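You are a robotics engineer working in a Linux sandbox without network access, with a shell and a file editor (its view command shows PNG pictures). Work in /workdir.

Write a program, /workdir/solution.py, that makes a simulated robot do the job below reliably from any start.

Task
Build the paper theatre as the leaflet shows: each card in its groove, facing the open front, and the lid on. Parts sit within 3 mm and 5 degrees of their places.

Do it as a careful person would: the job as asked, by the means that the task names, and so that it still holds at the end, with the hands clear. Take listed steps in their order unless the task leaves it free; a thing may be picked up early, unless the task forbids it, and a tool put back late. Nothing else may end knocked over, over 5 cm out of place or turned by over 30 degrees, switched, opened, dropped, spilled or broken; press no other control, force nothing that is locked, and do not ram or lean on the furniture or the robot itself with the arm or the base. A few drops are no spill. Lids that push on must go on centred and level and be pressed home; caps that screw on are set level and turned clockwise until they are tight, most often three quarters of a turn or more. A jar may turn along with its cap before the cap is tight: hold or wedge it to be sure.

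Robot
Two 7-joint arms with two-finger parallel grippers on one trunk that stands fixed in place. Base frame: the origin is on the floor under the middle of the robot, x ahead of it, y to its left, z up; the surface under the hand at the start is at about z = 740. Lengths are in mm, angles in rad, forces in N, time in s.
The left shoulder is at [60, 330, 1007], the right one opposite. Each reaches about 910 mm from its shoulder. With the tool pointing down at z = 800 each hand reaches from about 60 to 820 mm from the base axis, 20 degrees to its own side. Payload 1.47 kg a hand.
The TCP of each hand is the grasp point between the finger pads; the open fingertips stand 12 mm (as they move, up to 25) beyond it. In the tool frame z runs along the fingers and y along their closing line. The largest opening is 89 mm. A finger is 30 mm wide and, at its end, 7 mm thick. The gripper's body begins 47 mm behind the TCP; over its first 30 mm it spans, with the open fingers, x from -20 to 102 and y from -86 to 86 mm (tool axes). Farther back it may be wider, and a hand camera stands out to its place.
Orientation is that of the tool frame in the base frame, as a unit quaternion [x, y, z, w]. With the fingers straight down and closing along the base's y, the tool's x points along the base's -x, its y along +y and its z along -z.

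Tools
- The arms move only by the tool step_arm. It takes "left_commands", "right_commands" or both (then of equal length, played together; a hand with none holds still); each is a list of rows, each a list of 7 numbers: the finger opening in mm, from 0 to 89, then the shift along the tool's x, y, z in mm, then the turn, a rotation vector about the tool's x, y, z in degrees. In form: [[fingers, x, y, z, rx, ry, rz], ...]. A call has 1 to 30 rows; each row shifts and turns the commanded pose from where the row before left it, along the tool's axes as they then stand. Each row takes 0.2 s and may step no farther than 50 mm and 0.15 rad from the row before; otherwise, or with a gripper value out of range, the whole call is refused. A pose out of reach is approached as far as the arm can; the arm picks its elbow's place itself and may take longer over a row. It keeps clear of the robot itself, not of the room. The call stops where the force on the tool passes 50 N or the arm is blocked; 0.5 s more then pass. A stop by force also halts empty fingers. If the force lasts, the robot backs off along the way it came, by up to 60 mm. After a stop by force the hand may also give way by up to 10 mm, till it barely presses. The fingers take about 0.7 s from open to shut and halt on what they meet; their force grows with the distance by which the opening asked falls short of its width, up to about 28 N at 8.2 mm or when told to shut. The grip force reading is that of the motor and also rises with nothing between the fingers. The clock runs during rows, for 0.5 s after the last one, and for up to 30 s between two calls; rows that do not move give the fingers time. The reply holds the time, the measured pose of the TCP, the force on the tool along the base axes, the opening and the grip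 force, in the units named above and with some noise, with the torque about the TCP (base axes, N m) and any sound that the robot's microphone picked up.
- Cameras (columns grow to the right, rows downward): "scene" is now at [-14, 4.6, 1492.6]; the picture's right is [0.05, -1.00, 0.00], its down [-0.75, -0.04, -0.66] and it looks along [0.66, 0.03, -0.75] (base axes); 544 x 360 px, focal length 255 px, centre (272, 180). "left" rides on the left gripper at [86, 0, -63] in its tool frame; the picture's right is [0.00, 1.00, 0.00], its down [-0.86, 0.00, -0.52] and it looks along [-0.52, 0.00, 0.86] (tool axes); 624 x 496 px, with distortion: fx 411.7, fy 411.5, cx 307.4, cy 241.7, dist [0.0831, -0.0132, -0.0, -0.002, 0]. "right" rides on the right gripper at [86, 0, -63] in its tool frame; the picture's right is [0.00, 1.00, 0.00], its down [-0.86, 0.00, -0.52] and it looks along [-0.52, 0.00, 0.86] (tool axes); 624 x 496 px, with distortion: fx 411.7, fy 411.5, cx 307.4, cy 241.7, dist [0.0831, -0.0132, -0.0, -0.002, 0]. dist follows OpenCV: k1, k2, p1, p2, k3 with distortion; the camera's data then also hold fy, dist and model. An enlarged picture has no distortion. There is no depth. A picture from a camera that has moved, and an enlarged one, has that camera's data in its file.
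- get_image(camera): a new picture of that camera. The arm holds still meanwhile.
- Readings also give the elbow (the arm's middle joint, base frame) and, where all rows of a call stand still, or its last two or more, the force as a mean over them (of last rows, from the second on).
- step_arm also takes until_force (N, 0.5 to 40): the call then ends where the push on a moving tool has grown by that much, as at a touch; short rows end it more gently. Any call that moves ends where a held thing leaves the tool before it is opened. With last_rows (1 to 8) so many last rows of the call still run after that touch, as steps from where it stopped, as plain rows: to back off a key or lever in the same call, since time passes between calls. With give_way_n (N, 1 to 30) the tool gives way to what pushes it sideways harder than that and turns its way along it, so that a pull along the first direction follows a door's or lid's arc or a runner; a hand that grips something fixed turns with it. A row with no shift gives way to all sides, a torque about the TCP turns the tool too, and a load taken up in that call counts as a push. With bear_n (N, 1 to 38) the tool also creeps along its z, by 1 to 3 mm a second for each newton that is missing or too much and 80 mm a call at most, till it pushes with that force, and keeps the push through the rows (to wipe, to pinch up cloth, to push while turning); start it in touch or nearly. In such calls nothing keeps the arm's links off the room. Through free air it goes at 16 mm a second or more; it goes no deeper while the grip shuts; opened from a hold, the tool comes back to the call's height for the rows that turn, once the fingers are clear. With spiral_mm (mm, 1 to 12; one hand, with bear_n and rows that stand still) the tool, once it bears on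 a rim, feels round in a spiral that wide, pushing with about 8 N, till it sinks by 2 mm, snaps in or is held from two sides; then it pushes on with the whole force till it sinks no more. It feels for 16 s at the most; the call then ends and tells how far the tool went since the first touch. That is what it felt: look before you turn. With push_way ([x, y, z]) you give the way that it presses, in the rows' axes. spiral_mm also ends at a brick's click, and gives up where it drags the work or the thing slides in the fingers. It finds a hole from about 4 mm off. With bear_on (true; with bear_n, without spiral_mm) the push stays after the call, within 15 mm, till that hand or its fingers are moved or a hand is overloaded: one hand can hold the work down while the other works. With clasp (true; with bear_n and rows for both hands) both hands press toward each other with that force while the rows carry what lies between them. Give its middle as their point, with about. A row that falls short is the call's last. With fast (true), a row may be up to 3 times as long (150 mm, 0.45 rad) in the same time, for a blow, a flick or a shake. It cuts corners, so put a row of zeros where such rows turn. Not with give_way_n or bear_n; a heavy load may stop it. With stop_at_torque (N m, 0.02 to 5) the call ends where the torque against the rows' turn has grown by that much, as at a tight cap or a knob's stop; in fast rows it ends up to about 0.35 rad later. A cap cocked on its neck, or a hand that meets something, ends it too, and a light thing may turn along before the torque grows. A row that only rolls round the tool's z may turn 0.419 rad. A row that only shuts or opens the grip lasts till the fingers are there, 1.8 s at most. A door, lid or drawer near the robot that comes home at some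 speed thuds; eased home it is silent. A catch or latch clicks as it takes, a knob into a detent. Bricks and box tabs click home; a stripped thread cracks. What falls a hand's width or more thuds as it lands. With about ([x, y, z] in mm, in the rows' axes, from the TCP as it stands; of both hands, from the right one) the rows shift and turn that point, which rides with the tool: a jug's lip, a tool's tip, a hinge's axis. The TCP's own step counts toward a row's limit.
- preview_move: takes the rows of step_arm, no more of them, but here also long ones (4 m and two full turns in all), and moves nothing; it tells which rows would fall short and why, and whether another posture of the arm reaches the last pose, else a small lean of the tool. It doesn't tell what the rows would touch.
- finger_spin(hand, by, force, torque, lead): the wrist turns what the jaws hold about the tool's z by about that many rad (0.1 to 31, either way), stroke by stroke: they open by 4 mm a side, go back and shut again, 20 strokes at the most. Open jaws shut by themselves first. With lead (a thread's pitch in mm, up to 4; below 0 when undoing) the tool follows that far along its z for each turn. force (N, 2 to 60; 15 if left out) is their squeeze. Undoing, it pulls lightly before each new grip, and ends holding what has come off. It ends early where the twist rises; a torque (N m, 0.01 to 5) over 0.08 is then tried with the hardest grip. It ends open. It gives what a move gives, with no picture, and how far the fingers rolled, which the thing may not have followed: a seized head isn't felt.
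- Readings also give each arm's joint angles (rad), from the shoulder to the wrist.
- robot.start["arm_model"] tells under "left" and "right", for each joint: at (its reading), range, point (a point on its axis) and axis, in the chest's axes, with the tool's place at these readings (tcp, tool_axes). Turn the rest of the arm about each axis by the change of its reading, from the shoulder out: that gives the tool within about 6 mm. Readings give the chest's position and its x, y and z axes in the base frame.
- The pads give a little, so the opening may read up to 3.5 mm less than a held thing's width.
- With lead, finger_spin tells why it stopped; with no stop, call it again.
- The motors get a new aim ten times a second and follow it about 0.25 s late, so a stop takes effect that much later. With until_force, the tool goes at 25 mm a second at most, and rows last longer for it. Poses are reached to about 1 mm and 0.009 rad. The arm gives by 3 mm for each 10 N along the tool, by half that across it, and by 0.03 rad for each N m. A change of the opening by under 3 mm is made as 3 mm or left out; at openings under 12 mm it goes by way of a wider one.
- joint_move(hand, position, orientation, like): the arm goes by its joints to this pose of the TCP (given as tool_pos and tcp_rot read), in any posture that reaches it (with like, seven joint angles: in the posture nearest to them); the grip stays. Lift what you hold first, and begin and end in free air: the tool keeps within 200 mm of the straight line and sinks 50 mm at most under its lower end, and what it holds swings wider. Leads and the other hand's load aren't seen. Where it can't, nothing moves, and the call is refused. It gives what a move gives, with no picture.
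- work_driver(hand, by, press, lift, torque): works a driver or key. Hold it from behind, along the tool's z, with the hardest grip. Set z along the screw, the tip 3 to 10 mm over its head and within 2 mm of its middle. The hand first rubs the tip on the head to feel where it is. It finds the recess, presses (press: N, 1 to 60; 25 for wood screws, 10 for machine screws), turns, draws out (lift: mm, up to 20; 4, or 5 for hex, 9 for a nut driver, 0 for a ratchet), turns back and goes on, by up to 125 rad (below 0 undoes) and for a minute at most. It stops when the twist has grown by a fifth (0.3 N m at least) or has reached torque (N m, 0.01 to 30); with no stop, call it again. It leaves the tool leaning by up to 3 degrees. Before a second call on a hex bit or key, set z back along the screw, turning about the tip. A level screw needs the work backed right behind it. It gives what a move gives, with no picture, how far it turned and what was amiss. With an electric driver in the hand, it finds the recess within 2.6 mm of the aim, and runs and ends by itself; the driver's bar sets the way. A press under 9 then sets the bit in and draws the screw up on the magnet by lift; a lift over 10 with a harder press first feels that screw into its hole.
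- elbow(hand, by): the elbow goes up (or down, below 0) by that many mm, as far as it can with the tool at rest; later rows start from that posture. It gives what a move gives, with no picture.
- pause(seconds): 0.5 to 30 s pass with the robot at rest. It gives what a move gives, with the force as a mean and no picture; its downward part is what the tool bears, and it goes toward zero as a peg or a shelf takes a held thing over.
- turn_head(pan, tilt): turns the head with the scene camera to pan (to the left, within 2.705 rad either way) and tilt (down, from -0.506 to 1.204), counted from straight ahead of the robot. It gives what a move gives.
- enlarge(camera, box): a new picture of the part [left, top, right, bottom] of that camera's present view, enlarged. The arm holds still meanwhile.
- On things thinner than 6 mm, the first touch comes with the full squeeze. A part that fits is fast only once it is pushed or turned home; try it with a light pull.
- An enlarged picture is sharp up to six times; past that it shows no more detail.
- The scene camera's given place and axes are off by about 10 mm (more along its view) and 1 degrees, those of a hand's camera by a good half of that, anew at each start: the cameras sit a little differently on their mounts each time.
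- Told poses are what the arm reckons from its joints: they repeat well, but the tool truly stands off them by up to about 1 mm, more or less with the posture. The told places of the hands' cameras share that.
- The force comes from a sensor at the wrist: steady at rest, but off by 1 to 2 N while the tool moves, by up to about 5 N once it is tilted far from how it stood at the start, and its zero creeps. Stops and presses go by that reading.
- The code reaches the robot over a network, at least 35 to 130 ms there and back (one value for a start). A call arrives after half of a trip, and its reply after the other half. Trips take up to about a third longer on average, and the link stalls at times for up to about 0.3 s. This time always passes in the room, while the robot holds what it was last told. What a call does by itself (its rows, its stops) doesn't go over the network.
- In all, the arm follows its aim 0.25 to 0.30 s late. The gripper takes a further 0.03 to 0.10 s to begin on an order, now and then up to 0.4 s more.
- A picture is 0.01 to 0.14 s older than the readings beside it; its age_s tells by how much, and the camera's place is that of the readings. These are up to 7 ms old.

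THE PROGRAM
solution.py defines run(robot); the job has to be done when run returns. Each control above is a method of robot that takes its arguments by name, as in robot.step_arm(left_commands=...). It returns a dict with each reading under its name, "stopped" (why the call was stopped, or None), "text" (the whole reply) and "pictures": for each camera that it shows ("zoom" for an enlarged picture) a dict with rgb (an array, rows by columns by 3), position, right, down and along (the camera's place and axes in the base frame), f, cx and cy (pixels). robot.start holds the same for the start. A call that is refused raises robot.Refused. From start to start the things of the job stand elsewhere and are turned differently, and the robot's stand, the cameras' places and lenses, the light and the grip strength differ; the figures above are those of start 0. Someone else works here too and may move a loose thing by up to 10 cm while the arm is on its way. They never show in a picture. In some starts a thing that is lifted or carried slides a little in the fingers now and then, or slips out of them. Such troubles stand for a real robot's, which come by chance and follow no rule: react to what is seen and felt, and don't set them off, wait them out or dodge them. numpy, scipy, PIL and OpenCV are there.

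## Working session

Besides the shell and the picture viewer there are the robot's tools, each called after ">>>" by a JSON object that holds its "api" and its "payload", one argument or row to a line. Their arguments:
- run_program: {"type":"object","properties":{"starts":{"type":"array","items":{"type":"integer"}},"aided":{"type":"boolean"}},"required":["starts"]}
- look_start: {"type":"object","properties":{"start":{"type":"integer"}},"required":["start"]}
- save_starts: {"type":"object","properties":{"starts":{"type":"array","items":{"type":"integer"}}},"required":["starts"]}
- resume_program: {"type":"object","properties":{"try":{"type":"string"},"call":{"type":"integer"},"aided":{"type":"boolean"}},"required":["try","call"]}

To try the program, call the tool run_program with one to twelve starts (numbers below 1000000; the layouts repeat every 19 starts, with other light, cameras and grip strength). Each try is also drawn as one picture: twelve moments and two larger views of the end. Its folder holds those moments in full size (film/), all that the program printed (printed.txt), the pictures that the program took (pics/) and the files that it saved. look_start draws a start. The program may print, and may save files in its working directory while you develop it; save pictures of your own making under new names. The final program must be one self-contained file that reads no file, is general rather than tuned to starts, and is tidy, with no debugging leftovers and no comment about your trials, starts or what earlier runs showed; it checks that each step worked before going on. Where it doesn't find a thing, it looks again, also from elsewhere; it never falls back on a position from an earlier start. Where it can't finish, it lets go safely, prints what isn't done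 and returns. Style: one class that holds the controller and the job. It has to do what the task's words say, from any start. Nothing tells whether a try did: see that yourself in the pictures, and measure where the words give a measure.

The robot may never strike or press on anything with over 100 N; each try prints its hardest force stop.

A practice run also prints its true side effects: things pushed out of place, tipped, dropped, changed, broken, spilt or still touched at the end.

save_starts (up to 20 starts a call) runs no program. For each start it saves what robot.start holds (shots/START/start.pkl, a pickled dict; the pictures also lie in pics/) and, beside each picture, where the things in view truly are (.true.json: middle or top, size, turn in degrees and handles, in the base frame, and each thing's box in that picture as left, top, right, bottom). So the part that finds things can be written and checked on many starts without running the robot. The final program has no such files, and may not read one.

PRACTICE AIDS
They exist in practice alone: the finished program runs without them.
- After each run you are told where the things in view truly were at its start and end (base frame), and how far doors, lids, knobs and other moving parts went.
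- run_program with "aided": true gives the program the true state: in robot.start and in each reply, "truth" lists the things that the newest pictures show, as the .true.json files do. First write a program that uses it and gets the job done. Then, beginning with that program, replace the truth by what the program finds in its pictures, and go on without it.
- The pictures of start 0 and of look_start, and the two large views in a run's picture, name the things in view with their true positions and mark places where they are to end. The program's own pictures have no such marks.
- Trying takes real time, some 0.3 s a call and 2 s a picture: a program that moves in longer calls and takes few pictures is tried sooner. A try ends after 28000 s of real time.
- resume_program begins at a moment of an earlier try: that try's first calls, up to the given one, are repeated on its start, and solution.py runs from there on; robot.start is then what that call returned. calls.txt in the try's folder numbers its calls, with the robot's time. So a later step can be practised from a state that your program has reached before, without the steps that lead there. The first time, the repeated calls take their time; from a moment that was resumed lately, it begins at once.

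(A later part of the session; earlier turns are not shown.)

```bash
cd /workdir/dev; cat p5_job.py p7_main.py
```

```text
    # --------------------------------------------------------- finding parts

    def nearer_hand(self, pose):
        return min(SIDE, key=lambda hand: norm(pose[:3, 3] - self.arm[hand]["shoulder"]))

    def park(self, hand):
        if norm(self.tool(hand)[:3, 3] - self.parking(hand)[:3, 3]) > 10:
            self.travel(hand, self.parking(hand))
        if np.abs(np.array(self.state[hand + "_joint angles"])[[0, 2, 4]]).max() > 1.0:
            self.unfold(hand)

    def way_to(self, hand, pose):
        """Up, across above everything on the table, and down to a pose."""
        return [self.leaned(hand, shifted(end, UP * (TRAVEL - end[2, 3])))
                for end in (self.tool(hand), pose) if end[2, 3] < TRAVEL - 5] + [pose]

    def travel(self, hand, pose):
        return self.move(hand, *self.way_to(hand, pose))

    def hover(self, hand, point, yaw, aside=0.0, back=20.0):
        """Brings the hand over a point so that its camera has what lies below in view."""
        self.park(OTHER[hand])
        self.travel(hand, self.leaned(hand, pointing_down(point, yaw) @ frame((back, aside, 0))))
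        return self.look(hand)

    def survey(self, by_hand=False):
        """Pictures of the whole table, each with the place that it shows."""
        if by_hand:
            zones = [(x, y, TABLE + 290) for y in (450, 200, -50, -300) for x in (450, 680)]
            self.tiles = [(self.hover("left" if y > 0 else "right", (x, y, z), 180), (x, y))
                          for x, y, z in zones]
        for hand in SIDE:
            self.park(hand)
        if not by_hand:
            self.tiles = [(self.zoom((640, y, TABLE + 40), 640), (640, y)) for y in (420, 80, -260)]

    def sightings(self, name):
        """Yields where a part seems to be: by the last survey first, then by new ones."""
        height = {"case": 0.0, "lid": BOARD + LID_HEIGHT}.get(name, BOARD + CARD[2])
        swing = 180 if name in ("case", "lid") else 60
        for attempt in range(4):
            if attempt:
                self.survey(by_hand=attempt == 2)
            sure, pose = max((self.locate(view, name, upright((*zone, TABLE + height), -90), 260, swing, ROUGH)
                              for view, zone in self.tiles), key=lambda result: result[0])
            if sure > 0.5:
                yield levelled(pose, TABLE + height)
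        raise RuntimeError(f"the {name} was not found")

    def calibrate(self, hand):
        """Looks at the case from four sides, for its place and for how the hand's camera sits."""
        views, seen = [], []
        case = self.place["case"]
        for yaw, aside in ((90, 40), (150, -40), (210, 40), (270, -40))[::SIDE[hand]]:
            views.append(self.hover(hand, carry(case, UP * (CASE_Z + 135)), yaw, aside))
            sure, pose = self.locate(views[-1], "case", case, 56, 15, ROUGH, lifts=np.arange(-18, 19, 4.5))
            if sure < 0.7:
                return False
            seen.append(pose)
            case = levelled(pose)
        terms = np.vstack([np.c_[view["told"][:3, :3], -np.eye(3)[:, :2]] for view in views])
        gaps = np.concatenate([UP * TABLE - pose[:3, 3] for pose in seen])
        solution = np.linalg.lstsq(terms, gaps, rcond=None)[0]
        if np.abs(terms @ solution - gaps).max() > 3:
            return False
        self.mount[hand] = shifted(self.mount[hand], solution[:3])
        case = upright((*solution[3:], TABLE), yaw_of(case))
        (case,), (share,), self.mount = self.fit(views, [("case", case, STANDING * (1, 1, 0.05, 1, 1, 1))],
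                                                 loose={hand: UNKNOWN_MOUNT}, reaches=(8, 6, 4, 3, 2))
        self.place["case"] = case
        return share > 0.7

    def calibrate_head(self):
        """Sets the head's camera by the case, whose place a hand has just measured."""
        case = self.place["case"]
        for hand in SIDE:
            self.park(hand)
        view = self.zoom(carry(case, UP * 50), 400)
        sure, seen = self.locate(view, "case", case, 56, 10, ROUGH)
        if sure < 0.6:
            return False
        shift = view["told"][:3, :3].T @ (case[:3, 3] - seen[:3, 3])
        self.mount["scene"] = shifted(self.mount["scene"], shift)
        _, (share,), self.mount = self.fit([view], [("case", case, FIXED)], loose={"scene": UNKNOWN_MOUNT * 2})
        return share > 0.6

    # -------------------------------------------------------------- the case

    def work_place(self):
        """A bare place that both hands reach well, with a clear way to it from the case."""
        view, start = self.look("scene"), self.place["case"][:3, 3]
        corner, cell = np.array([250.0, -350.0, TABLE]), 5.0
        grid = corner + cell * np.stack(np.mgrid[:130, :160, :1], -1)[:, :, 0]
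        wooden = sample(tone(view, "wood"), project(view, carry(inv(self.eye(view)), grid)))
        bare = (cv2.blur(wooden, (5, 5)) > 0.3) | (norm(grid - start, axis=2) < 100)
        room = cell * cv2.distanceTransform(bare.astype(np.uint8), cv2.DIST_L2, 5)

        def cost(spot):
            way = sample(room, (line(start, spot, 12) - corner)[:, 1::-1] / cell)
            there = room[tuple(((spot - corner)[:2] / cell).astype(int))]
            return norm(spot[:2] - (450, 30)) + 8 * max(110 - there, 0) + 4 * max(95 - way.min(), 0)

        return upright(min(grid[30:70:2, 40:120:2].reshape(-1, 3), key=cost), -90)

    def wall_hold(self, hand, goal):
        """The handiest hold on a wall of the case for carrying it to the goal."""
        case, options = self.place["case"], []
        level, side = CASE_Z - 8, (CASE_X + RIB_X) / 2
        for point, yaw, bother in (((0, (CASE_Y + WALL_Y) / 2, level), 0, 0),
                                   ((side, 12, level), 90, 80), ((-side, 12, level), 90, 80)):
            for flip in (0, 180):
                pose = case @ pointing_down(point, yaw + flip)
                along = pose[:3, 0] * np.sign(pose[:3, 0] @ (pose[:3, 3] - self.arm[hand]["shoulder"]))
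                try:
                    hold = inv(case) @ shifted(self.leaned(hand, shifted(pose, UP * 40), along), UP * -40)
                except RuntimeError:
                    continue
                (first, roll), (last, end_roll) = (self.split(hand, at @ hold) for at in (case, goal))
                strain = 10 * max(abs(roll) - 140, abs(end_roll) - 140, 0)
                options.append((bother + strain + 10 * norm(first[3:6]) + abs(last[6] - first[6]) / 2,
                                hold, last[6] - first[6]))
        if not options:
            raise RuntimeError("the case is out of reach")
        return min(options, key=lambda option: option[0])[1:]

    def carry_case(self, hand, goal):
        case = self.place["case"]
        hold, turn = self.wall_hold(hand, goal)
        self.opening[hand] = 34.0
        self.travel(hand, shifted(case @ hold, UP * 42))
        if self.move(hand, case @ hold, step=5, until=5) and self.grip(hand, 0.0) > 3:
            way = [upright(case[:3, 3] + (goal - case)[:3, 3] * part + UP * 20, yaw_of(case) + turn * part)
                   for part in np.linspace(0, 1, int(abs(turn) / 5) + 12)]
            if self.move(hand, *[pose @ hold for pose in way], step=12):
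                self.move(hand, goal @ hold, step=4, until=8)
            self.place["case"] = levelled(self.tool(hand) @ inv(hold))
        self.grip(hand, 34.0)
        self.move(hand, self.tool(hand) @ frame((0, 0, -45)), step=15)
        self.opening[hand] = OPEN

    def set_out_case(self):
        """Stands the case between the hands with its open front toward the robot."""
        for _ in range(3):
            for self.place["case"] in self.sightings("case"):
                hand = self.nearer_hand(self.place["case"])
                if self.calibrate(hand) and self.calibrate_head():
                    break
            goal = self.work_place()
            self.carry_case(hand, goal)
            if all(self.calibrate(hand) for hand in (hand, OTHER[hand])):
                if (apart(goal, self.place["case"]) < (40, 15)).all() and self.calibrate_head():
                    return
            self.survey()
        raise RuntimeError("the case could not be set out")

    # ------------------------------------------------------ taking and aiming

    def find(self, name, offset, spread):
        """The hand for a part and the part's pose, as that hand sees it from an offset."""
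        for pose in self.sightings(name):
            for _ in range(3):
                hand = self.nearer_hand(pose)
                self.opening[hand] = OPEN
                yaw = 180 if name == "lid" else yaw_of(pose) + (180 if hand == "left" else 0)
                view = self.hover(hand, carry(pose, offset), yaw)
                sure, seen = self.locate(view, name, pose, 48, 25, spread)
                if sure < 0.6:
                    break
                if (apart(pose, seen) < (15, 12)).all():
                    return hand, seen
                pose = levelled(seen, pose[2, 3])

    def holds(self, hand):
        return self.opening[hand] == 0 and self.state[hand + "_finger_gap"] > 0.5

    def sight(self, hand, name, held):
        """Measures the case and the part held over it, with the head and the hand at once.

        Gives the part's pose in the hand, or None where the two were not both made out.
        """
        case, part = levelled(self.place["case"]), self.tool(hand) @ held
        views = [self.zoom(carry(case, UP * 95), 380), self.look(hand)]
        if name == "lid":
            spread = BY_KNOB
            _, part = self.locate(views[1], name, part, 8, 15, spread, lifts=(-10, -5, 0), axes=part[:3, :3])
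        else:
            spread = PINCHED
            _, part = self.locate(views[0], name, part, 24, 25, spread, axes=part[:3, [2, 0, 1]])
        sure, case = self.locate(views[0], "case", case, 12, 5, STANDING, screens=[(name, part)])
        if sure < 0.55:
            wide = self.zoom(carry(case, UP * 50), 640)
            sure, case = self.locate(wide, "case", case, 136, 60, STANDING, screens=[(name, part)])
            if sure > 0.5:
                self.place["case"] = levelled(case)
            return None
        (case, part), shares, _ = self.fit(views, [("case", levelled(case), STANDING), (name, part, spread)],
                                           loose={"scene": KNOWN_MOUNT}, reaches=(8, 6, 4, 3, 2, 2))
        self.note("sight", name, shares, inv(case) @ part, inv(self.tool(hand)) @ part, case)
        if min(shares) < 0.6:
            return None
        self.place["case"] = case
        return inv(self.tool(hand)) @ part

    def line_up(self, hand, name, held, goal):
        """Steers the held part to a pose in the case's frame; gives its pose in the hand."""
        clearance = 22.0
        for attempt in range(8):
            aim = self.place["case"] @ shifted(goal, UP * clearance)
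            if apart(aim, self.tool(hand) @ held)[0] > 50:
                self.travel(hand, aim @ inv(held))
            else:
                self.move(hand, aim @ inv(held), step=8)
            if not self.holds(hand):
                raise RuntimeError(f"the {name} slipped out of the fingers")
            seen = self.sight(hand, name, held)
            if seen is None:
                clearance = 24.0 + 3 * attempt
                continue
            held = seen
            if (apart(self.place["case"] @ goal, self.tool(hand) @ held) < (2.5, 1.5)).all():
                return held
            clearance = 0.0
        raise RuntimeError(f"the {name} could not be lined up with the case")

    def lead(self, hand, held, poses, step, until):
        """Leads the held part through poses in the case's frame, up to a touch."""
        return self.move(hand, *[self.place["case"] @ pose @ inv(held) for pose in poses], step=step, until=until)

    # ------------------------------------------------------------- the cards

    def take_card(self, name):
        """Draws a card from its stand; gives the hand and the card's pose in it."""
        hand, card = self.find("standing " + name, (0, -50, 125), LEANING)
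        hold = pointing_down((0, 0, CARD[2] - PINCH + FINGERTIP), 180 if hand == "left" else 0)
        grasp = self.leaned(hand, card @ hold, card[:3, 1], carry(card, (0, 0, -CARD[2])))
        self.opening[hand] = 30.0 + 2.5 * apart(card @ hold, grasp)[1]
        self.move(hand, self.leaned(hand, grasp @ frame((0, 0, -35))))
        if not self.move(hand, grasp, step=5, until=4) or not 0.6 < self.grip(hand, 0.0) < 4:
            raise RuntimeError(f"the {name} card was missed")
        self.move(hand, self.leaned(hand, grasp @ frame((0, 0, -25))), step=5)
        return hand, inv(hold)

    def insert_card(self, hand, name, held):
        """Dips one corner into the groove, draws it to the wall, and levels the card going down."""
        groove = GROOVES[ORDER.index(name)]

        def dipped(gap, height, tilt=4.0):
            corner = (WALL_X - gap + min(height, 0) * np.tan(np.radians(tilt)), groove, CASE_Z + height)
            return frame(corner, (0, tilt, 0)) @ frame((-CARD[0], 0, CARD[2]))

        for attempt in range(5):
            held = self.line_up(hand, name, held, dipped(2.6, 5))
            level = frame((0, groove, CASE_Z + CARD[2] - 16))
            tips = carry(level @ inv(held), [(-15, 0, FINGERTIP), (15, 0, FINGERTIP)])[:, 2].min() - CASE_Z
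            push = 0.3 + 0.4 * attempt
            if (self.lead(hand, held, [dipped(2.6, 5), dipped(2.6, -4)], 1.5, 3.5)
                    and self.lead(hand, held, [dipped(-push, -4), dipped(-push, -12)], 1.5, 7)
                    and self.lead(hand, held, [level, shifted(level, UP * (2.5 - tips))], 4, 9)):
                self.grip(hand, 20.0)
                return
            self.note("blocked", name, inv(self.place["case"]) @ self.tool(hand) @ held)
            depth = CASE_Z + CARD[2] - (inv(self.place["case"]) @ self.tool(hand) @ held)[2, 3]
            self.move(hand, shifted(self.aim[hand], UP * (depth + 25)), step=5)
        raise RuntimeError(f"the {name} card would not go into its groove")

    def seat(self, name):
        return frame((0, GROOVES[ORDER.index(name)], FLOOR + CARD[2]))

    def card_is_seated(self, name):
        view = self.zoom(carry(self.place["case"], UP * 60), 350)
        _, case = self.locate(view, "case", levelled(self.place["case"]), 12, 5, STANDING)
        (case, card), shares, _ = self.fit([view], [("case", case, STANDING),
                                                    (name, case @ self.seat(name), SLOTTED)])
        self.note("seated", name, shares, inv(case) @ card)
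        return min(shares) > 0.5 and (apart(case @ self.seat(name), card) < (2.5, 2)).all()

    def install_card(self, name):
        hand, held = self.take_card(name)
        self.insert_card(hand, name, held)
        self.park(hand)
        if not self.card_is_seated(name):
            raise RuntimeError(f"the {name} card is not seated")
        self.models["case"]["boxes"].append(carry(self.seat(name), [-CARD, CARD]))

    # --------------------------------------------------------------- the lid

    def take_lid(self):
        hand, lid = self.find("lid", UP * 170, STANDING)
        case = self.place["case"]
        outline = np.stack(np.mgrid[-45:116:20, -90:91:20, :1], -1).reshape(-1, 3)

        def cost(hold):
            beside = np.abs(carry(inv(case) @ lid @ hold, outline))[:, :2] - (CASE_X, CASE_Y)
            rolls = [abs(self.split(hand, at @ hold)[1]) for at in (lid, case)]
            return max(rolls) + 20 * max(10 - beside.max(1).min(), 0)

        hold = min((pointing_down(UP * (FINGERTIP + 2), yaw) for yaw in range(0, 360, 15)), key=cost)
        self.opening[hand] = 50.0
        self.travel(hand, lid @ shifted(hold, UP * 35))
        if not self.move(hand, lid @ hold, step=5, until=5) or not 15 < self.grip(hand, 0.0) < 28:
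            raise RuntimeError("the lid was missed")
        self.move(hand, lid @ shifted(hold, UP * 20), step=5)
        return hand, inv(hold)

    def put_lid_on(self, hand, held):
        """Hooks a back corner of the lid over the case's, draws it snug, levels and presses it."""
        def dipped(gap, height, tilt=3.0):
            corner = frame((CASE_X + gap, CASE_Y + gap, CASE_Z + height), (-tilt, tilt, 0))
            return corner @ frame((-CASE_X - LID_PLAY, -CASE_Y - LID_PLAY, LID_HEIGHT))

        home = frame(UP * (CASE_Z + LID_PLATE))
        for attempt in range(5):
            held = self.line_up(hand, "lid", held, dipped(3, 5))
            pull = 0.2 + 0.3 * attempt
            if (self.lead(hand, held, [dipped(3, 5), dipped(3, -3.5)], 1.5, 4)
                    and self.lead(hand, held, [dipped(-pull, -3.5), dipped(-pull, -3.5, 1.5), dipped(-pull, -3.5, 0)], 1, 8)):
                self.lead(hand, held, [shifted(home, UP * 3), shifted(home, UP * -7)], 1, 15)
                self.note("lid down", inv(self.place["case"]) @ self.tool(hand) @ held)
                self.grip(hand, 50.0)
                return
            self.note("blocked lid", inv(self.place["case"]) @ self.tool(hand) @ held)
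            self.move(hand, shifted(self.aim[hand], UP * 25), step=5)
        raise RuntimeError("the lid would not go on")

    def install_lid(self):
        hand, held = self.take_lid()
        self.put_lid_on(hand, held)
        self.opening[hand] = OPEN
        view = self.hover(hand, carry(self.place["case"], UP * (CASE_Z + 150)), 180)
        sure, lid = self.locate(view, "lid", self.place["case"] @ frame(UP * (CASE_Z + LID_PLATE)), 12, 5, ROUGH)
        self.note("lid on", sure, inv(self.place["case"]) @ lid)
        self.park(hand)

    def build(self):
        for hand in SIDE:
            self.unfold(hand)
        self.state = self.robot.turn_head(pan=0.1, tilt=0.85)
        self.overview = self.look("scene")
        self.survey()
        self.set_out_case()
        self.survey()
        for name in ORDER:
            self.install_card(name)
        self.install_lid()


def run(robot):
    Theatre(robot).build()
```

```bash
cd /workdir/dev; cat p6_recover.py; cat x12.py; cat debug.py; cat h.py
```

```text
    # ------------------------------------------------- finding a fallen card

    def things(self, fallen):
        """What stands on the table beside a fallen part, each with its pose."""
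        things = [(name, pose) for name, pose in self.place.items() if name != fallen]
        for board, stands in STANDS.items():
            things += [(name, self.place[board] @ frame((x, y, BOARD + CARD[2])))
                       for name, (x, y) in stands.items() if name in self.waiting and name != fallen]
        return things

    def note_places(self):
        """Notes where the lid and the two boards with their stands are."""
        self.place["lid"] = next(self.sightings("lid"))
        for board, stands in STANDS.items():
            name, (x, y) = next(iter(stands.items()))
            self.place[board] = levelled(next(self.sightings("standing " + name))) @ frame((-x, -y, 0))

    def check_places(self):
        """Looks from the head whether the loose things are still where they were."""
        for hand in SIDE:
            self.park(hand)
        for name, pose in self.place.items():
            view = self.zoom(pose[:3, 3], 640)
            sure, seen = self.locate(view, name, pose, 120, 45, STANDING)
            if sure > 0.6 and (apart(pose, seen) > (6, 3)).any():
                self.place[name] = levelled(seen, pose[2, 3])

    def look_around(self, point, rolls):
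        """Pictures of a place from several sides."""
        hand = self.nearer_hand(frame(point))
        line = (point - self.arm[hand]["shoulder"])[:2]
        point = [*(point[:2] + line * max(330 / norm(line) - 1, 0)), TABLE + 260]
        self.opening[hand] = OPEN
        facing = 180 + np.degrees(np.arctan2(line[1], line[0]))
        return [self.hover(hand, point, facing + roll, back=60) for roll in rolls]

    def distance_field(self, views, name, grid):
        """How far each point lies outside the space that has a card's colour in all views."""
        gaps, cap = [], 20.0
        for view in views:
            local = carry(inv(self.eye(view)), grid)
            pixels = project(view, local)
            inside = ((pixels > 0) & (pixels < np.array(view["image"].shape[1::-1]) - 1)).all(-1)
            gaps.append(np.where(inside, sample(colour_distance(view, name), pixels) * local[..., 2], np.nan))
        gaps = np.array(gaps)
        near = ((gaps < cap).sum(0) >= 2) & (grid[..., 2] > TABLE - 1)
        for view, gap in zip(views, gaps):
            shown = self.unhidden(view, self.eye(view), grid[near], self.things(name))
            gap[near] = np.where(shown | (gap[near] < 0), gap[near], np.nan)
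        field = np.clip(np.nan_to_num(gaps, nan=-cap).max(0), -cap, cap)
        return np.where(near, np.where(np.isfinite(gaps).sum(0) >= 2, field, cap / 2), cap)

    def coloured_share(self, views, name, pose):
        """How much of a card's border, where it should be in sight, has the card's colour."""
        points, hits = carry(pose, rectangle(CARD[0] - 4, CARD[2] - 4, 10)[:, [0, 2, 1]]), []
        for view in views:
            eye = self.eye(view)
            shown = points[self.unhidden(view, eye, points, self.things(name))]
            if len(shown):
                hits += list(sample(colour_distance(view, name), project(view, carry(inv(eye), shown))) < 0.005)
        return sum(hits) / max(len(hits), 50)

    def search_views(self, views, name, middle, span):
        """How surely, and in what pose, a card lies in any way within span of a place."""
        step = span / 45.0
        low = np.array([*(middle[:2] - span), TABLE + 1 - step])
        grid = low + step * np.stack(np.mgrid[:91, :91, :int(230 / step)], -1)
        field = self.distance_field(views, name, grid)
        seeds, guesses = grid[np.abs(field) < step / 2], []
        for pose in fit_outline(field, low, step, seeds) if len(seeds) > 20 else ():
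            if len(guesses) < 5 and all(norm(pose[:3, 3] - other[:3, 3]) > 8 for other in guesses):
                guesses.append(pose)
        if norm((self.place["case"][:3, 3] - middle)[:2]) < span:
            guesses += [self.place["case"] @ self.seat(other) for other in self.waiting]
        best = 0.0, None
        for pose in guesses:
            (pose,), (share,), _ = self.fit(views, [(name, pose, FALLEN)], reaches=(10, 7, 5, 3, 2),
                                            screens=self.things(name))
            best = max(best, (share * self.coloured_share(views, name, pose), pose), key=lambda result: result[0])
        return best

    def find_fallen(self, name, near):
        """Searches for a card from a place outward; its pose is known but for top and front."""
        zones = [np.array([x, y, TABLE]) for x in (380, 650) for y in (-300, -30, 240, 510)]
        for zone in [near, *sorted(zones, key=lambda zone: norm(zone - near))]:
            views = self.look_around(zone, (-120, 0, 120))
            sure, card = self.search_views(views, name, zone, 220)
            if sure > 0.2 and (sure < 0.75 or norm((card[:3, 3] - zone)[:2]) > 110):
                views += self.look_around(card[:3, 3], (150, 60, -60, -150))
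                sure, card = self.search_views(views, name, card[:3, 3], 140)
            if sure > 0.5:
                break
        else:
            raise RuntimeError(f"the fallen {name} card was not found")
        loose = [(thing, pose, STANDING / 2) for thing, pose in self.place.items()]
        cards = [(name, card)] + [thing for thing in self.things(name) if thing[0] in ORDER]
        poses, shares, _ = self.fit(views, loose, reaches=(12, 8, 5, 3, 2), screens=cards)
        self.note("refined", shares, [inv(a[1]) @ b for a, b in zip(loose, poses)])
        self.place.update({thing[0]: pose for thing, pose, share in zip(loose, poses, shares) if share > 0.45})
        return card if card[2, 1] > 0 else card @ frame(turn=(0, 0, 180))

    # ---------------------------------------------- picking a fallen card up

    def relief(self, fallen):
        """Heights of the table, of the things on it, of the robot and of the walls about it."""
        boards = np.array([self.place[board][:3, 3] for board in STANDS])
        back, right = boards[:, 0].max() + 210, boards[:, 1].min() - 310
        walls = [((back, right, 0), (1200, boards[:, 1].max(), 1500)), ((0, -900, 0), (1200, right, 1500))]
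        return relief_of([(pose, self.models[name]["boxes"]) for name, pose in self.things(fallen)]
                         + [(np.eye(4), BODY + walls), (self.table, [((0, -1200, -30), (1200, 1200, 0))])])

    def grasps(self, relief, card):
        """Holds on a lying or leaning card that keep the hand clear of everything, the best first.

        A pinch takes an edge between the pads; a scoop puts one pad under a raised edge.
        """
        options = []
        for edge, flip, offset in product(range(4), (0, 180), np.linspace(-1, 1, 9)):
            offset *= CARD[2 if edge % 2 else 0] - 10
            for skew, bend, depth, opening in product((-40, -20, 0, 20, 40), (-12, 0, 12), (PINCH, 8), (14, 28)):
                if opening > 20 or not bend:
                    options.append((abs(skew) / 2 + 2 * abs(bend) + (28 - opening) / 2, False, opening,
                                    (edge, flip, offset, skew, bend, depth, 0)))
            slope = np.degrees(np.arcsin((card @ card_edge(edge))[2, 2]))
            for rise, depth in product((25, 34, 42), (14, 10, 7, 4, 1)):
                if 12 < rise - slope < 50:
                    options.append((20 + rise - slope, True, 24, (edge, flip, offset, 0, rise - slope, depth, 11.5)))
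        found = []
        for cost, scoop, opening, hold in options:
            pose = card @ edge_hold(*hold)
            if pose[2, 2] > -0.4:
                continue
            way = pose @ np.array([frame((0, 0, -back)) for back in (0, 15, 35)])
            room = headroom(relief, way, *hand_outline(opening)).min()
            cost += abs(hold[2]) / 4 + 3 * (PINCH - hold[5]) + 30 * pose[2, 2] - 3 * min(room, 4)
            found += [(cost + norm(pose[:3, 3] - self.arm[hand]["shoulder"]) / 30, hand, scoop, opening, hold)
                      for hand in SIDE if room > (-1 if scoop else 1.5) and self.can_reach(hand, way).all()]
        return [grasp[1:] for grasp in sorted(found)]

    def pick_up(self, card, hand, scoop, opening, hold):
        """Takes a fallen card; gives its pose in the hand, or None where it was missed."""
        edge, flip, offset, skew, bend, depth, _ = hold
        grasp, side = card @ edge_hold(*hold), card @ card_edge(edge)
        self.opening[hand] = float(opening)
        self.park(OTHER[hand])
        if scoop:
            outward = side[:3, 2] * (1, 1, 0) / norm(side[:2, 2])
            self.travel(hand, shifted(grasp @ frame((0, 0, -30)), 4 * outward))
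            self.move(hand, shifted(grasp, 4 * outward + 5 * UP), shifted(grasp, 4 * outward - 1.5 * UP), step=2.5, until=3)
            self.note("scoop down", inv(grasp) @ self.tool(hand), self.tool(hand)[2, 3] - grasp[2, 3], self.state[hand + "_wrist_force"])
            sunk = self.tool(hand)[2, 3] - grasp[2, 3]
            if sunk < 3:
                length, way = 2 * CARD[0 if edge % 2 else 2], []
                for angle in np.radians(np.arange(0, bend - 8, 3.0)):
                    arc = length * np.array([0, np.sin(angle), np.cos(angle) - 1])
                    way.append(shifted(grasp, side[:3, :3] @ arc + UP * sunk - outward * (2 + 0.15 * arc[1])))
                self.move(hand, *way, step=3)
                self.zoom(card[:3, 3], 350)
                self.grip(hand, 0.0)
        else:
            self.travel(hand, grasp @ frame((0, 0, -35)))
            if self.move(hand, grasp, step=5, until=4):
                self.grip(hand, 0.0)
        way = self.aim[hand] if self.holds(hand) else self.aim[hand] @ frame((0, 0, -20))
        self.move(hand, way, self.leaned(hand, shifted(way, UP * 50)), step=6)
        return inv(edge_hold(edge, flip, offset, skew, 0, depth)) if self.holds(hand) else None

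    # ------------------------------------------ turning a card the right way

    def meeting_pose(self, hand, flip=180):
        """Where a hand holds a card in the air for the head to see and the other hand to take."""
        middle = frame((430, 0, TABLE + 240), (-45 * SIDE[hand], 0, 0))
        return middle @ pointing_down(UP * 55, 90 * SIDE[hand] + flip)

    def show(self, hand, name, held, pose):
        """Holds a card before the head; gives the picture and the card's pose in the hand."""
        self.travel(hand, pose)
        if not self.holds(hand):
            raise RuntimeError(f"the {name} card slipped out of the fingers")
        card = self.tool(hand) @ held
        view = self.zoom(card[:3, 3], 330)
        sure, card = self.locate(view, name, card, 40, 45, PINCHED, axes=card[:3, [2, 0, 1]])
        if sure < 0.5:
            raise RuntimeError(f"the {name} card was not made out in the hand")
        return view, inv(self.tool(hand)) @ card

    def read_faces(self, hand, name, held):
        """Looks at both faces of a held card; gives its pose in the hand with top and front right."""
        colour, having, lacking = MARKS[name]
        readings = []
        for flip in (0, 180):
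            view, held = self.show(hand, name, held, self.meeting_pose(hand, flip))
            for turn in ((0, 0, 0), (180, 0, 0), (0, 180, 0), (0, 0, 180)):
                local = inv(self.eye(view)) @ self.tool(hand) @ held @ frame(turn=turn)
                if local[:3, 1] @ local[:3, 3] > 0:
                    shades = [sample(tone(view, colour), project(view, carry(local, np.insert(marks, 1, 0, 1)))).mean()
                              for marks in (having, lacking)]
                    readings.append((shades[0] - shades[1], turn))
        self.note("faces", name, readings)
        return held @ frame(turn=max(readings)[1])

    def hand_over(self, hand, name, held, edge):
        """The other hand takes a held card by the middle of an edge; gives the card's pose in it."""
        taker = OTHER[hand]
        holds = [edge_hold(edge, flip) for flip in (0, 180)]
        hold = min(holds, key=lambda hold: (self.meeting_pose(taker) @ inv(held @ hold))[2, 2])
        _, held = self.show(hand, name, held, self.meeting_pose(taker) @ inv(held @ hold))
        grasp = self.tool(hand) @ held @ hold
        self.opening[taker] = 30.0
        self.move(taker, grasp @ frame((0, 0, -120)), grasp @ frame((0, 0, -40)))
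        if not (self.move(taker, grasp, step=5, until=4) and self.grip(taker, 0.0) > 0.5):
            raise RuntimeError(f"the {name} card was not handed over")
        self.note("both", self.state["left_wrist_force"], self.state["right_wrist_force"])
        self.grip(hand, 30.0)
        self.move(hand, self.aim[hand] @ frame((0, 0, -90)))
        self.park(hand)
        return inv(hold)

    def turn_upright(self, hand, name, held):
        """Passes a card from hand to hand until one has it well by the top edge."""
        held = self.read_faces(hand, name, held)
        for _ in range(4):
            tip, axis = carry(inv(held), (0, 0, FINGERTIP)), inv(held)[:3, 2]
            if abs(tip[0]) < 25 and 10 < CARD[2] - tip[2] < 30 and -axis[2] > 0.93:
                return hand, held
            outward = [card_edge(edge)[:3, 2] for edge in range(4)]
            edge = min((0, 1, 3), key=lambda edge: abs(outward[edge] @ axis) - 0.3 * (edge == 0))
            hand, held = OTHER[hand], self.hand_over(hand, name, held, edge)
        raise RuntimeError(f"the {name} card could not be turned upright")

    def recover_card(self, name, near):
        """Takes up a card that fell near a place; gives the hand and the card's pose in it."""
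        self.check_places()
        for _ in range(4):
            card = self.find_fallen(name, near)
            near = card[:3, 3]
            for hand, *grasp in self.grasps(self.relief(name), card)[:16]:
                pose = card @ edge_hold(*grasp[-1])
                if self.way_is_open(hand, *self.way_to(hand, pose @ frame((0, 0, -35))), pose):
                    self.note("grasp", hand, grasp)
                    held = self.pick_up(card, hand, *grasp)
                    if held is not None:
                        return self.turn_upright(hand, name, held)
                    break
            else:
                break
        raise RuntimeError(f"the fallen {name} card could not be taken up")

def _run(robot):
    t = resumed(robot, '026_start120', 34); stock(t, 120, 'pine'); h = 'left'
    t.park(h)
    card = frame((597.51, 454.38, 753.43), (62.52, 62.60, 73.42))
    hold = (3, 0, 35.0, 0, 34.0, 8, 8.5); op = 18.0
    grasp, side = card @ edge_hold(*hold), card @ card_edge(3); t.opening[h] = op
    outward = side[:3, 2] * (1, 1, 0) / norm(side[:2, 2])
    t.travel(h, shifted(grasp @ frame((0, 0, -30)), 2.5 * outward))
    v = t.look(h); (c2,), sh, _ = t.fit([v], [('pine', card, FALLEN / 4)], reaches=(14, 8, 5, 3), screens=t.things('pine')); t.note('refit', sh, inv(card) @ c2)
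    t.move(h, shifted(grasp @ frame((0, 0, 1.5)), 2.5 * outward), step=2.5, until=3)
    t.note('down', t.tool(h)[:3, 3] - grasp[:3, 3], t.state[h + '_wrist_force']); t.look(h)
    t.move(h, shifted(grasp, UP * (t.tool(h)[2, 3] - grasp[2, 3])), step=2); t.look(h)
    t.grip(h, 0.0); t.note(t.state[h + '_wrist_force'], t.state[h + '_torque']); t.look(h)
    for dz in (10, 20, 40):
        t.move(h, shifted(t.aim[h], UP * dz - outward * dz * 0.2), step=3); t.look(h); t.note(t.state[h + '_finger_gap'], t.state[h + '_wrist_force'])
    hand, held = t.turn_upright(h, 'pine', inv(edge_hold(3, 0, 35.0, 0, 0, 8)))
    t.insert_card(hand, 'pine', held); t.park(hand); t.card_is_seated('pine')


import pickle, traceback, time
_log = open('log.txt', 'w'); _views = []
def _fmt(a):
    if isinstance(a, np.ndarray) and a.shape == (4, 4): return '<' + ' '.join(f'{v:.2f}' for v in np.r_[a[:3, 3], turn_of(a)]) + '>'
    if isinstance(a, (float, np.floating)): return f'{a:.2f}'
    if isinstance(a, (list, tuple, np.ndarray)): return '[' + ' '.join(_fmt(v) for v in a) + ']'
    if isinstance(a, dict): return f"view{a['id']}:{a['camera']}" if 'told' in a else '{' + ' '.join(f'{k}:{_fmt(v)}' for k, v in a.items()) + '}'
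    return str(a)
def _note(self, *a):
    _log.write(f"{self.state['t']:.1f} #{self.robot.count} " + ' '.join(_fmt(v) for v in a) + '\n'); _log.flush()
Theatre.note = _note
_view = Theatre.view
def _v(self, camera, picture):
    v = _view(self, camera, picture); v['id'] = len(_views)
    _views.append(dict(hand=camera, pic={**picture, 'rgb': cv2.imencode('.png', picture['rgb'])[1]}, mount=dict(self.mount), place=dict(self.place),
                       st={k: x for k, x in self.state.items() if k not in ('pictures', 'truth', 'arm_model', 'text')}))
    return v
Theatre.view = _v
def _wrap(name, args):
    f = getattr(Theatre, name)
    def g(self, *a, **k):
        try: r = f(self, *a, **k)
        except RuntimeError as e:
            if not getattr(e, 'seen', 0): self.note('RAISED', name, e); e.seen = 1
            raise
        self.note(name, *a[:args], '->', r); return r
    setattr(Theatre, name, g)
for _n, _k in dict(locate=2, calibrate=1, calibrate_head=0, work_place=0, wall_hold=1, grip=2, search_views=0, find_fallen=1, pick_up=0, read_faces=0, hand_over=0, way_is_open=1, **globals().get('TRACE', {})).items():
    if hasattr(Theatre, _n): _wrap(_n, _k)
class _Robot:
    def __init__(self, robot): self._r = robot; self.count = 0; self.start = robot.start; self.Refused = robot.Refused
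    def __getattr__(self, name):
        f = getattr(self._r, name)
        def g(**k):
            r = f(**k); self.count += 1
            if r.get('stopped'): _log.write(f"   STOP #{self.count} {name}: {r['stopped'][:75]} F {r.get('left_wrist_force')} {r.get('right_wrist_force')} T {r.get('left_torque')} {r.get('right_torque')} gap {r.get('left_finger_gap')} {r.get('right_finger_gap')}\n")
            for key in r:
                if 'sound' in key and r[key]: _log.write(f"   SOUND #{self.count} {r[key]}\n")
            return r
        return g
_run = run
def run(robot):
    t0 = time.time()
    try: _run(_Robot(robot))
    except Exception:
        _log.write(traceback.format_exc()); print(traceback.format_exc().splitlines()[-1])
    _log.write(f'real {time.time()-t0:.0f}\n'); _log.flush()
    pickle.dump(_views, open('views.pkl', 'wb'))

import glob
def resumed(robot, name, index):
    d = sorted(glob.glob(f'/workdir/runs/{name}*'))[-1]
    l = pickle.load(open(d + '/views.pkl', 'rb'))[index]
    st = dict(robot.start)
    if 'arm_model' not in st: st['arm_model'] = pickle.load(open('/workdir/shots/0/start.pkl', 'rb'))['arm_model']
    robot.start = st
    t = Theatre(robot); t.mount = dict(l['mount']); t.place = dict(l['place'])
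    t.opening = {h: (0.0 if st[h + '_finger_gap'] < 4 else round(st[h + '_finger_gap'])) for h in SIDE}
    t.overview = t.look('scene')
    return t
def true(t, name):
    for th in t.state.get('truth', []) or []:
        if name in th['name']: return {k: th[k] for k in ('centre', 'yaw', 'tilt', 'foot_top_z') if k in th}
def touch(t, h, x, y, yaw, op, force=3, tilt=(0, 0, 0), z=740, down=6):
    t.opening[h] = op
    tip = 25 - 0.0021 * (op - 15) ** 2
    def at(d): return turned(pointing_down((x, y, z + tip + d), yaw), tilt, (x, y, z + d))
    t.travel(h, at(12 + 0.3 * norm(tilt)))
    t.move(h, at(-down), step=1.5, until=3)
    if force: t.play(h, t.still(h, 5), bear_n=force)
    t.note('touch', op, t.tool(h), t.state[h + '_wrist_force']); t.track(h, t.tool(h))
def up(t, h, name=None):
    t.track(h, t.tool(h)); t.move(h, shifted(t.tool(h), UP * 60))
    if name: t.zoom(t.tool(h)[:3, 3] - UP * 80, 500); t.note(name, true(t, name))
def slide(t, h, shift, force, step=10, parts=2):
    for i in range(parts):
        o = {'bear_n': force} if force else {}
        t.play(h, t.rows(h, [shifted(t.aim[h], np.array(shift) / parts)], step), **o)
        t.aim[h] = shifted(t.aim[h], np.array(shift) / parts); t.track(h, t.aim[h])
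        t.note('  slid', t.tool(h)[:3, 3], t.state[h + '_wrist_force'])
def scoop(t, h, near, yaw, L, flip, push, gap=40.0, t0=3.0, t1=20.0, over=0.2, floor=740.0, step=4, shots=()):
    """near: middle of the near edge; yaw: frame whose +y is the push direction."""
    t.opening[h] = gap
    tip = 25 - 0.0021 * (gap - 15) ** 2
    E = upright((*near, floor), yaw)
    def at(y, z, tilt): return E @ frame((0, y, z), (tilt, 0, 0)) @ pointing_down((0, gap / 2, tip), 180 * flip)
    t.travel(h, at(-8, 12, t0))
    t.move(h, at(-8, -6, t0), step=1.5, until=3)
    t.play(h, t.still(h, 5), bear_n=1.5); t.track(h, t.tool(h))
    P = lambda: carry(inv(E) @ t.tool(h), (0, gap / 2 * (1 if flip else -1), tip))
    t.note('down', P(), t.state[h + '_wrist_force'])
    z0 = P()[2]
    t.play(h, t.rows(h, [at(push, P()[2], t0)], 3), bear_n=1.5); t.track(h, t.tool(h))
    t.note(' push', P(), t.state[h + '_wrist_force']); z0 = P()[2]
    y0 = P()[1]
    way = []
    for a in np.radians(np.arange(2, 41, 2)):
        way.append(at(y0 + L * (1 - np.cos(a)) + over * L * np.sin(a), z0 + L * np.sin(a), t0 + (t1 - t0) * min(a / 0.5, 1)))
    t.move(h, *way, step=step); t.note('arc', P(), t.state[h + '_wrist_force'])
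    t.zoom(carry(E, (0, y0 + 45, 40)), 300); t.look(h)
    a = np.radians(90 - t1); y1 = y0 + L + over * L * 0.4
    t.move(h, at(y1 - (L - 20) * np.cos(a) - 10, z0 + (L - 20) * np.sin(a), t1), step=4); t.note('up', P(), t.state[h + '_wrist_force'])
    t.zoom(carry(E, (0, y0 + 45, 40)), 300); t.look(h)
    t.grip(h, 0.0); t.note('shut', t.state[h + '_wrist_force'])
    t.move(h, shifted(t.tool(h), UP * 40), step=10)
    t.zoom(carry(E, (0, y0 + 45, 40)), 300); t.look(h)
def push(t, h, card, edge, length, radius=None, op=60.0, force=6, step=8, floor=740.0, pitch=2.0):
    """card: flat frame (x width, y toward top); edge: 0..3 quarter turns of the push direction from +x."""
    half = (60, 45)[edge % 2]; t.opening[h] = op; tip = 25 - 0.0021 * (op - 15) ** 2
    F = card @ frame(turn=(0, 0, 90 * edge))
    def moved(s): return F @ (frame((s, 0, 0)) if radius is None or s < 0 else frame((0, radius, 0), (0, 0, np.degrees(s / radius))) @ frame((0, -radius, 0)))
    holds = [frame((-half, 0, 0), (0, pitch, 0)) @ pointing_down((-15, 0, tip), f) for f in (0, 180)]
    hold = min(holds, key=lambda q: max(abs(t.split(h, moved(s) @ q)[1]) for s in (0, length)))
    start = moved(-7) @ hold
    t.travel(h, shifted(start, UP * 12)); t.move(h, shifted(start, UP * -6), step=1.5, until=3)
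    t.play(h, t.still(h, 4), bear_n=force); t.track(h, t.tool(h)); dz = t.aim[h][2, 3] - start[2, 3]
    t.note('down', dz, t.state[h + '_wrist_force'])
    t.play(h, t.rows(h, [shifted(moved(s) @ hold, UP * dz) for s in np.linspace(0, length, int(length / step) + 1)], step + 4) + t.still(h), bear_n=force)
    t.note('pushed', t.state[h + '_wrist_force'], inv(moved(length) @ hold) @ t.tool(h)); t.track(h, t.tool(h))
    t.move(h, t.aim[h] @ frame((0, 0, -3)), shifted(t.aim[h], UP * 120))
    t.look(h)
    return moved(length) @ frame(turn=(0, 0, -90 * edge))
def stock(t, start, name):
    import json
    tr = {}
    for c in ('scene', 'left', 'right'):
        for th in json.load(open(f'/workdir/shots/{start % 19}/pics/000_{c}.true.json'))['things']: tr[th['name'].replace(' card', '').replace('theatre ', '')] = th
    for b, names in STANDS.items():
        n = [n for n in names if n in tr][0]; t.place.setdefault(b, upright((*tr[n]['centre'][:2], TABLE), tr[n]['yaw']) @ frame((-names[n][0], -names[n][1], 0)))
    t.place.setdefault('lid', upright((*tr['lid']['centre'][:2], 758), tr['lid']['yaw']))
    t.waiting = ORDER[ORDER.index(name):]
    for n in ORDER[:ORDER.index(name)]: t.models["case"]["boxes"].append(carry(t.seat(n), [-CARD, CARD]))
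```

```bash
cd /workdir/dev; cat lib.py t10.py t13.py x8.py lg.sh last.py; ls; ls ../runs | tr '\n' ' '
```

```text
import pickle, types, time
exec(''.join(open('/workdir/dev/'+f).read() for f in ['p1_head.py','p2_models.py','p3_ctrl.py','p4_vision.py']))
from truth import start, truth
from mont import mont
def offline():
    return Theatre(types.SimpleNamespace(start=start(0)))
def mk(t,l):
    t.state=l['st']; v=t.view(l['hand'],l['pic']); v['rgb']=l['pic']['rgb']; return v
def tpose(tr,n):
    c=list(tr[n]['centre']); c[2]={'case':740,'lid':758}.get(n,791); return upright(c,tr[n]['yaw'])
def draw(t,v,things,mount=None,sc=1):
    eye=v['told']@(mount or t.mount)[v['camera']]
    im=cv2.resize(np.ascontiguousarray(v['image'][:,:,::-1]).astype(np.uint8),None,fx=sc,fy=sc,interpolation=cv2.INTER_CUBIC)
    solids=things
    for n,p in things:
        m=t.match(v,eye,n,p,solids,2)
        if m is None: continue
        px=project(v,carry(inv(eye)@p,m[0])); good=(np.abs(((px-m[1])*m[2]).sum(1))<1.2)&(m[3]>0)
        for q,nn,g in zip((px+.5)*sc-.5,m[2],good):
            d=nn[::-1]*(1,-1)*2*sc
            cv2.line(im,tuple(np.round((q-d)*16).astype(int)),tuple(np.round((q+d)*16).astype(int)),(0,255,0) if g else (0,0,255),1,cv2.LINE_AA,4)
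    return im
def diff(a,b):
    d=inv(b)@a; return np.round(np.r_[d[:3,3],turn_of(d)],2)
exec('class Theatre(Theatre):\n'+open('/workdir/dev/p5_job.py').read()+open('/workdir/dev/p6_recover.py').read()+'    def note(self,*a): pass\n')
import glob
class Run:
    def __init__(s,name):
        s.dir=sorted(glob.glob(f'/workdir/runs/{name}*'))[-1]; s.log=pickle.load(open(s.dir+'/views.pkl','rb')); s.t=offline()
    def __call__(s,i):
        l=s.log[i]; l=dict(l,pic=dict(l['pic'],rgb=cv2.imdecode(l['pic']['rgb'],1)))
        s.t.mount=dict(l['mount']); s.t.place=dict(l['place']); return mk(s.t,l)
def fm(a): return '<' + ' '.join(f'{v:.2f}' for v in np.r_[a[:3, 3], turn_of(a)]) + '>'
from lib import *
import re
def drops():
    out=[]
    for d in sorted(glob.glob('/workdir/runs/025_*')+glob.glob('/workdir/runs/026_start120')):
        for l in open(d+'/log.txt'):
            if ' DROP ' in l:
                w=l.split(); m=re.search(r'centre:\[(.*?)\] yaw:(\S+) tilt:(\S+)',l)
                out.append(dict(run=d.split('/')[-1],name=w[3],ids=[int(x) for x in re.findall(r'view(\d+)',l)],c=np.array(m.group(1).split(),float),yaw=float(m.group(2)),tilt=float(m.group(3))))
    return out
if __name__=='__main__':
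    ims=[]
    for d in drops():
        if d['name']=='arch':
            R=Run(d['run'])
            for i in d['ids'][1:3]:
                v=R(i); ims+=[v['rgb'][:,:,::-1], np.repeat((tone(v,'arch')*255).astype(np.uint8)[...,None],3,2)]
    mont(ims,4,'m.png',scale=0.5)
from t10 import *
import multiprocessing as mp, sys
def stock(R,d):
    t=R.t; tr=truth(int(d['run'].split('start')[1])%19); case=t.place['case']; t.place={'case':case}
    for b,names in STANDS.items():
        n=[n for n in names if n in tr][0]; t.place[b]=upright((*tr[n]['centre'][:2],TABLE),tr[n]['yaw'])@frame((-names[n][0],-names[n][1],0))
    if 'lid' in tr: t.place['lid']=tpose(tr,'lid')
    t.place={k:v for k,v in t.place.items()}; t.waiting=ORDER[ORDER.index(d['name']):]
def job(d):
    R=Run(d['run']); vs=[R(i) for i in d['ids'][:3]]; stock(R,d); t=R.t; t0=time.time()
    s,p=t.search_views(vs,d['name'],d['c']+(40,-30,0),220)
    if p is None: return f"{d['run'][-3:]} {d['name']} none",None
    tilt=np.degrees(np.arccos(abs(p[2,2])))
    return f"{d['run'][-3:]} {d['name']:8} {s:.2f} {np.round(p[:3,3]-d['c']).astype(int)} {tilt-min(d['tilt'],180-d['tilt']):.0f} {time.time()-t0:.0f}s",p
if __name__=='__main__':
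    ds=[d for d in drops() if d['name']!='lid']
    with mp.Pool(2) as p: res=p.map(job,ds)
    pickle.dump([(d,r[1]) for d,r in zip(ds,res)],open('fallen.pkl','wb'))
    for i in range(0,len(res),3): print(' | '.join(f'{i+k:2} {r[0]:42}' for k,r in enumerate(res[i:i+3])))

def _run(robot):
    t = Theatre(robot); rng = np.random.default_rng(int(abs(robot.start['left_tool_pos'][0]) * 10))
    for hand in SIDE: t.unfold(hand)
    t.state = robot.turn_head(pan=0.1, tilt=0.85); t.overview = t.look('scene')
    t.survey(); t.set_out_case(); t.survey()
    def record(hand, name, when, at):
        t.rest(1.0); t.opening[hand] = OPEN; t.track(hand, t.tool(hand))
        a = t.hover(hand, (*at[:2], TABLE + 290), 180); th = true(t, name)
        c = th['centre'] if th else at
        b = [t.hover(hand, (c[0], c[1], TABLE + 250), y) for y in (110, 250)]
        th = true(t, name) or th
        t.park(hand); z = t.zoom((at[0], at[1], TABLE + 40), 640)
        t.note('DROP', name, when, at, th or true(t, name), a, *b, z, t.place['case'])
    for name in ORDER + ['lid']:
        try:
            hand, held = t.take_lid() if name == 'lid' else t.take_card(name)
            if name != 'lid' and rng.random() < 0.3:
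                t.insert_card(hand, name, held); t.park(hand); continue
            if name == 'lid': goal = frame((2, 2, 148), (-3, 3, 0))
            else: goal = frame((1.5 + rng.normal() * 0.8, GROOVES[ORDER.index(name)] + rng.normal(), 178), (0, 4, 0))
            pose = t.place['case'] @ goal @ inv(held)
            way = [t.leaned(hand, shifted(e, UP * (TRAVEL - e[2, 3]))) for e in (t.tool(hand), pose) if e[2, 3] < TRAVEL - 5]
            rows = t.rows(hand, way + [pose], 40); n = len(rows); rows += t.still(hand, 4); rows = [list(r) for r in rows]
            k = int(rng.integers(0, n + 3))
            for r in rows[k:]: r[0] = 45.0 if name == 'lid' else 14.0
            t.opening[hand] = rows[-1][0]
            t.play(hand, rows[:k + 3])
            record(hand, name, f'{k}/{n}', t.tool(hand)[:3, 3])
        except RuntimeError as e:
            t.note('ERR', name, e)
            if 'slipped' in str(e): record(hand, name, 'real', t.tool(hand)[:3, 3])
            else:
                for hand in SIDE:
                    t.opening[hand] = 40.0; t.track(hand, t.tool(hand)); t.park(hand)
#!/bin/bash
# compact log view
grep -v -E "locate view[0-9]+:scene (standing|lid)" $(ls -d /workdir/runs/$1*|tail -1)/log.txt | grep -v -E "${2:-XXXX}" | cut -c1-${3:-190}
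import sys
from lib import *
name=sorted(glob.glob('/workdir/runs/*'))[-1].split('/')[-1]
R=Run(name); n=len(R.log); k=int(sys.argv[1]); cols=int(sys.argv[2]); sc=float(sys.argv[3])
ids=[i for i in range(n) if len(sys.argv)<5 or R.log[i]['hand'] in sys.argv[4]][-k:]
mont([cv2.putText(cv2.resize(R(i)['rgb'][:,:,::-1],(624,int(624*R(i)['rgb'].shape[0]/R(i)['rgb'].shape[1]))),str(i),(5,30),0,1,(0,255,0),2) for i in ids],cols,'m.png',scale=sc)
backup_v1.py
base.py
col.py
data.py
debug.py
dims.py
e2.py
e3.py
e4.py
e5.py
e6.py
e7.py
fallen.pkl
h.py
last.py
lay.png
lay.py
lay2.py
lg.sh
lib.py
m.png
m2.png
mk.sh
mont.py
p1_head.py
p2_models.py
p3_ctrl.py
p4_vision.py
p5_job.py
p6_recover.py
p7_main.py
plot.py
t1.py
t10.py
t11.py
t12.py
t13.py
t14.py
t2.py
t3.py
t4.py
t5.py
t6.py
t7.py
t8.py
t9.py
truth.py
vis0.py
x1.py
x10.py
x11.py
x12.py
x2.py
x3.py
x4.py
x5.py
x6.py
x7.py
x8.py
x9.py
002_start0 003_start0 004_start5 005_start5 006_start3 007_start14 007_start7 008_start19 008_start20 008_start21 008_start22 008_start23 008_start24 008_start25 008_start27 008_start28 009_start3 010_start3 011_start3 012_start3 013_start3 014_start100 014_start101 014_start102 014_start103 014_start104 014_start105 015_start101 016_start101 017_start101 018_start102 019_start101 020_start101 021_start101 022_start101 023_start101 024_start101 025_start110 025_start111 025_start112 025_start113 025_start114 025_start115 025_start116 025_start117 026_start120 026_start121 026_start122 026_start123 026_start124 026_start125 026_start126 026_start127 026_start128 026_start129 026_start130 026_start131 027_start101 028_start120 029_start120 030_start120 031_start120 
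```

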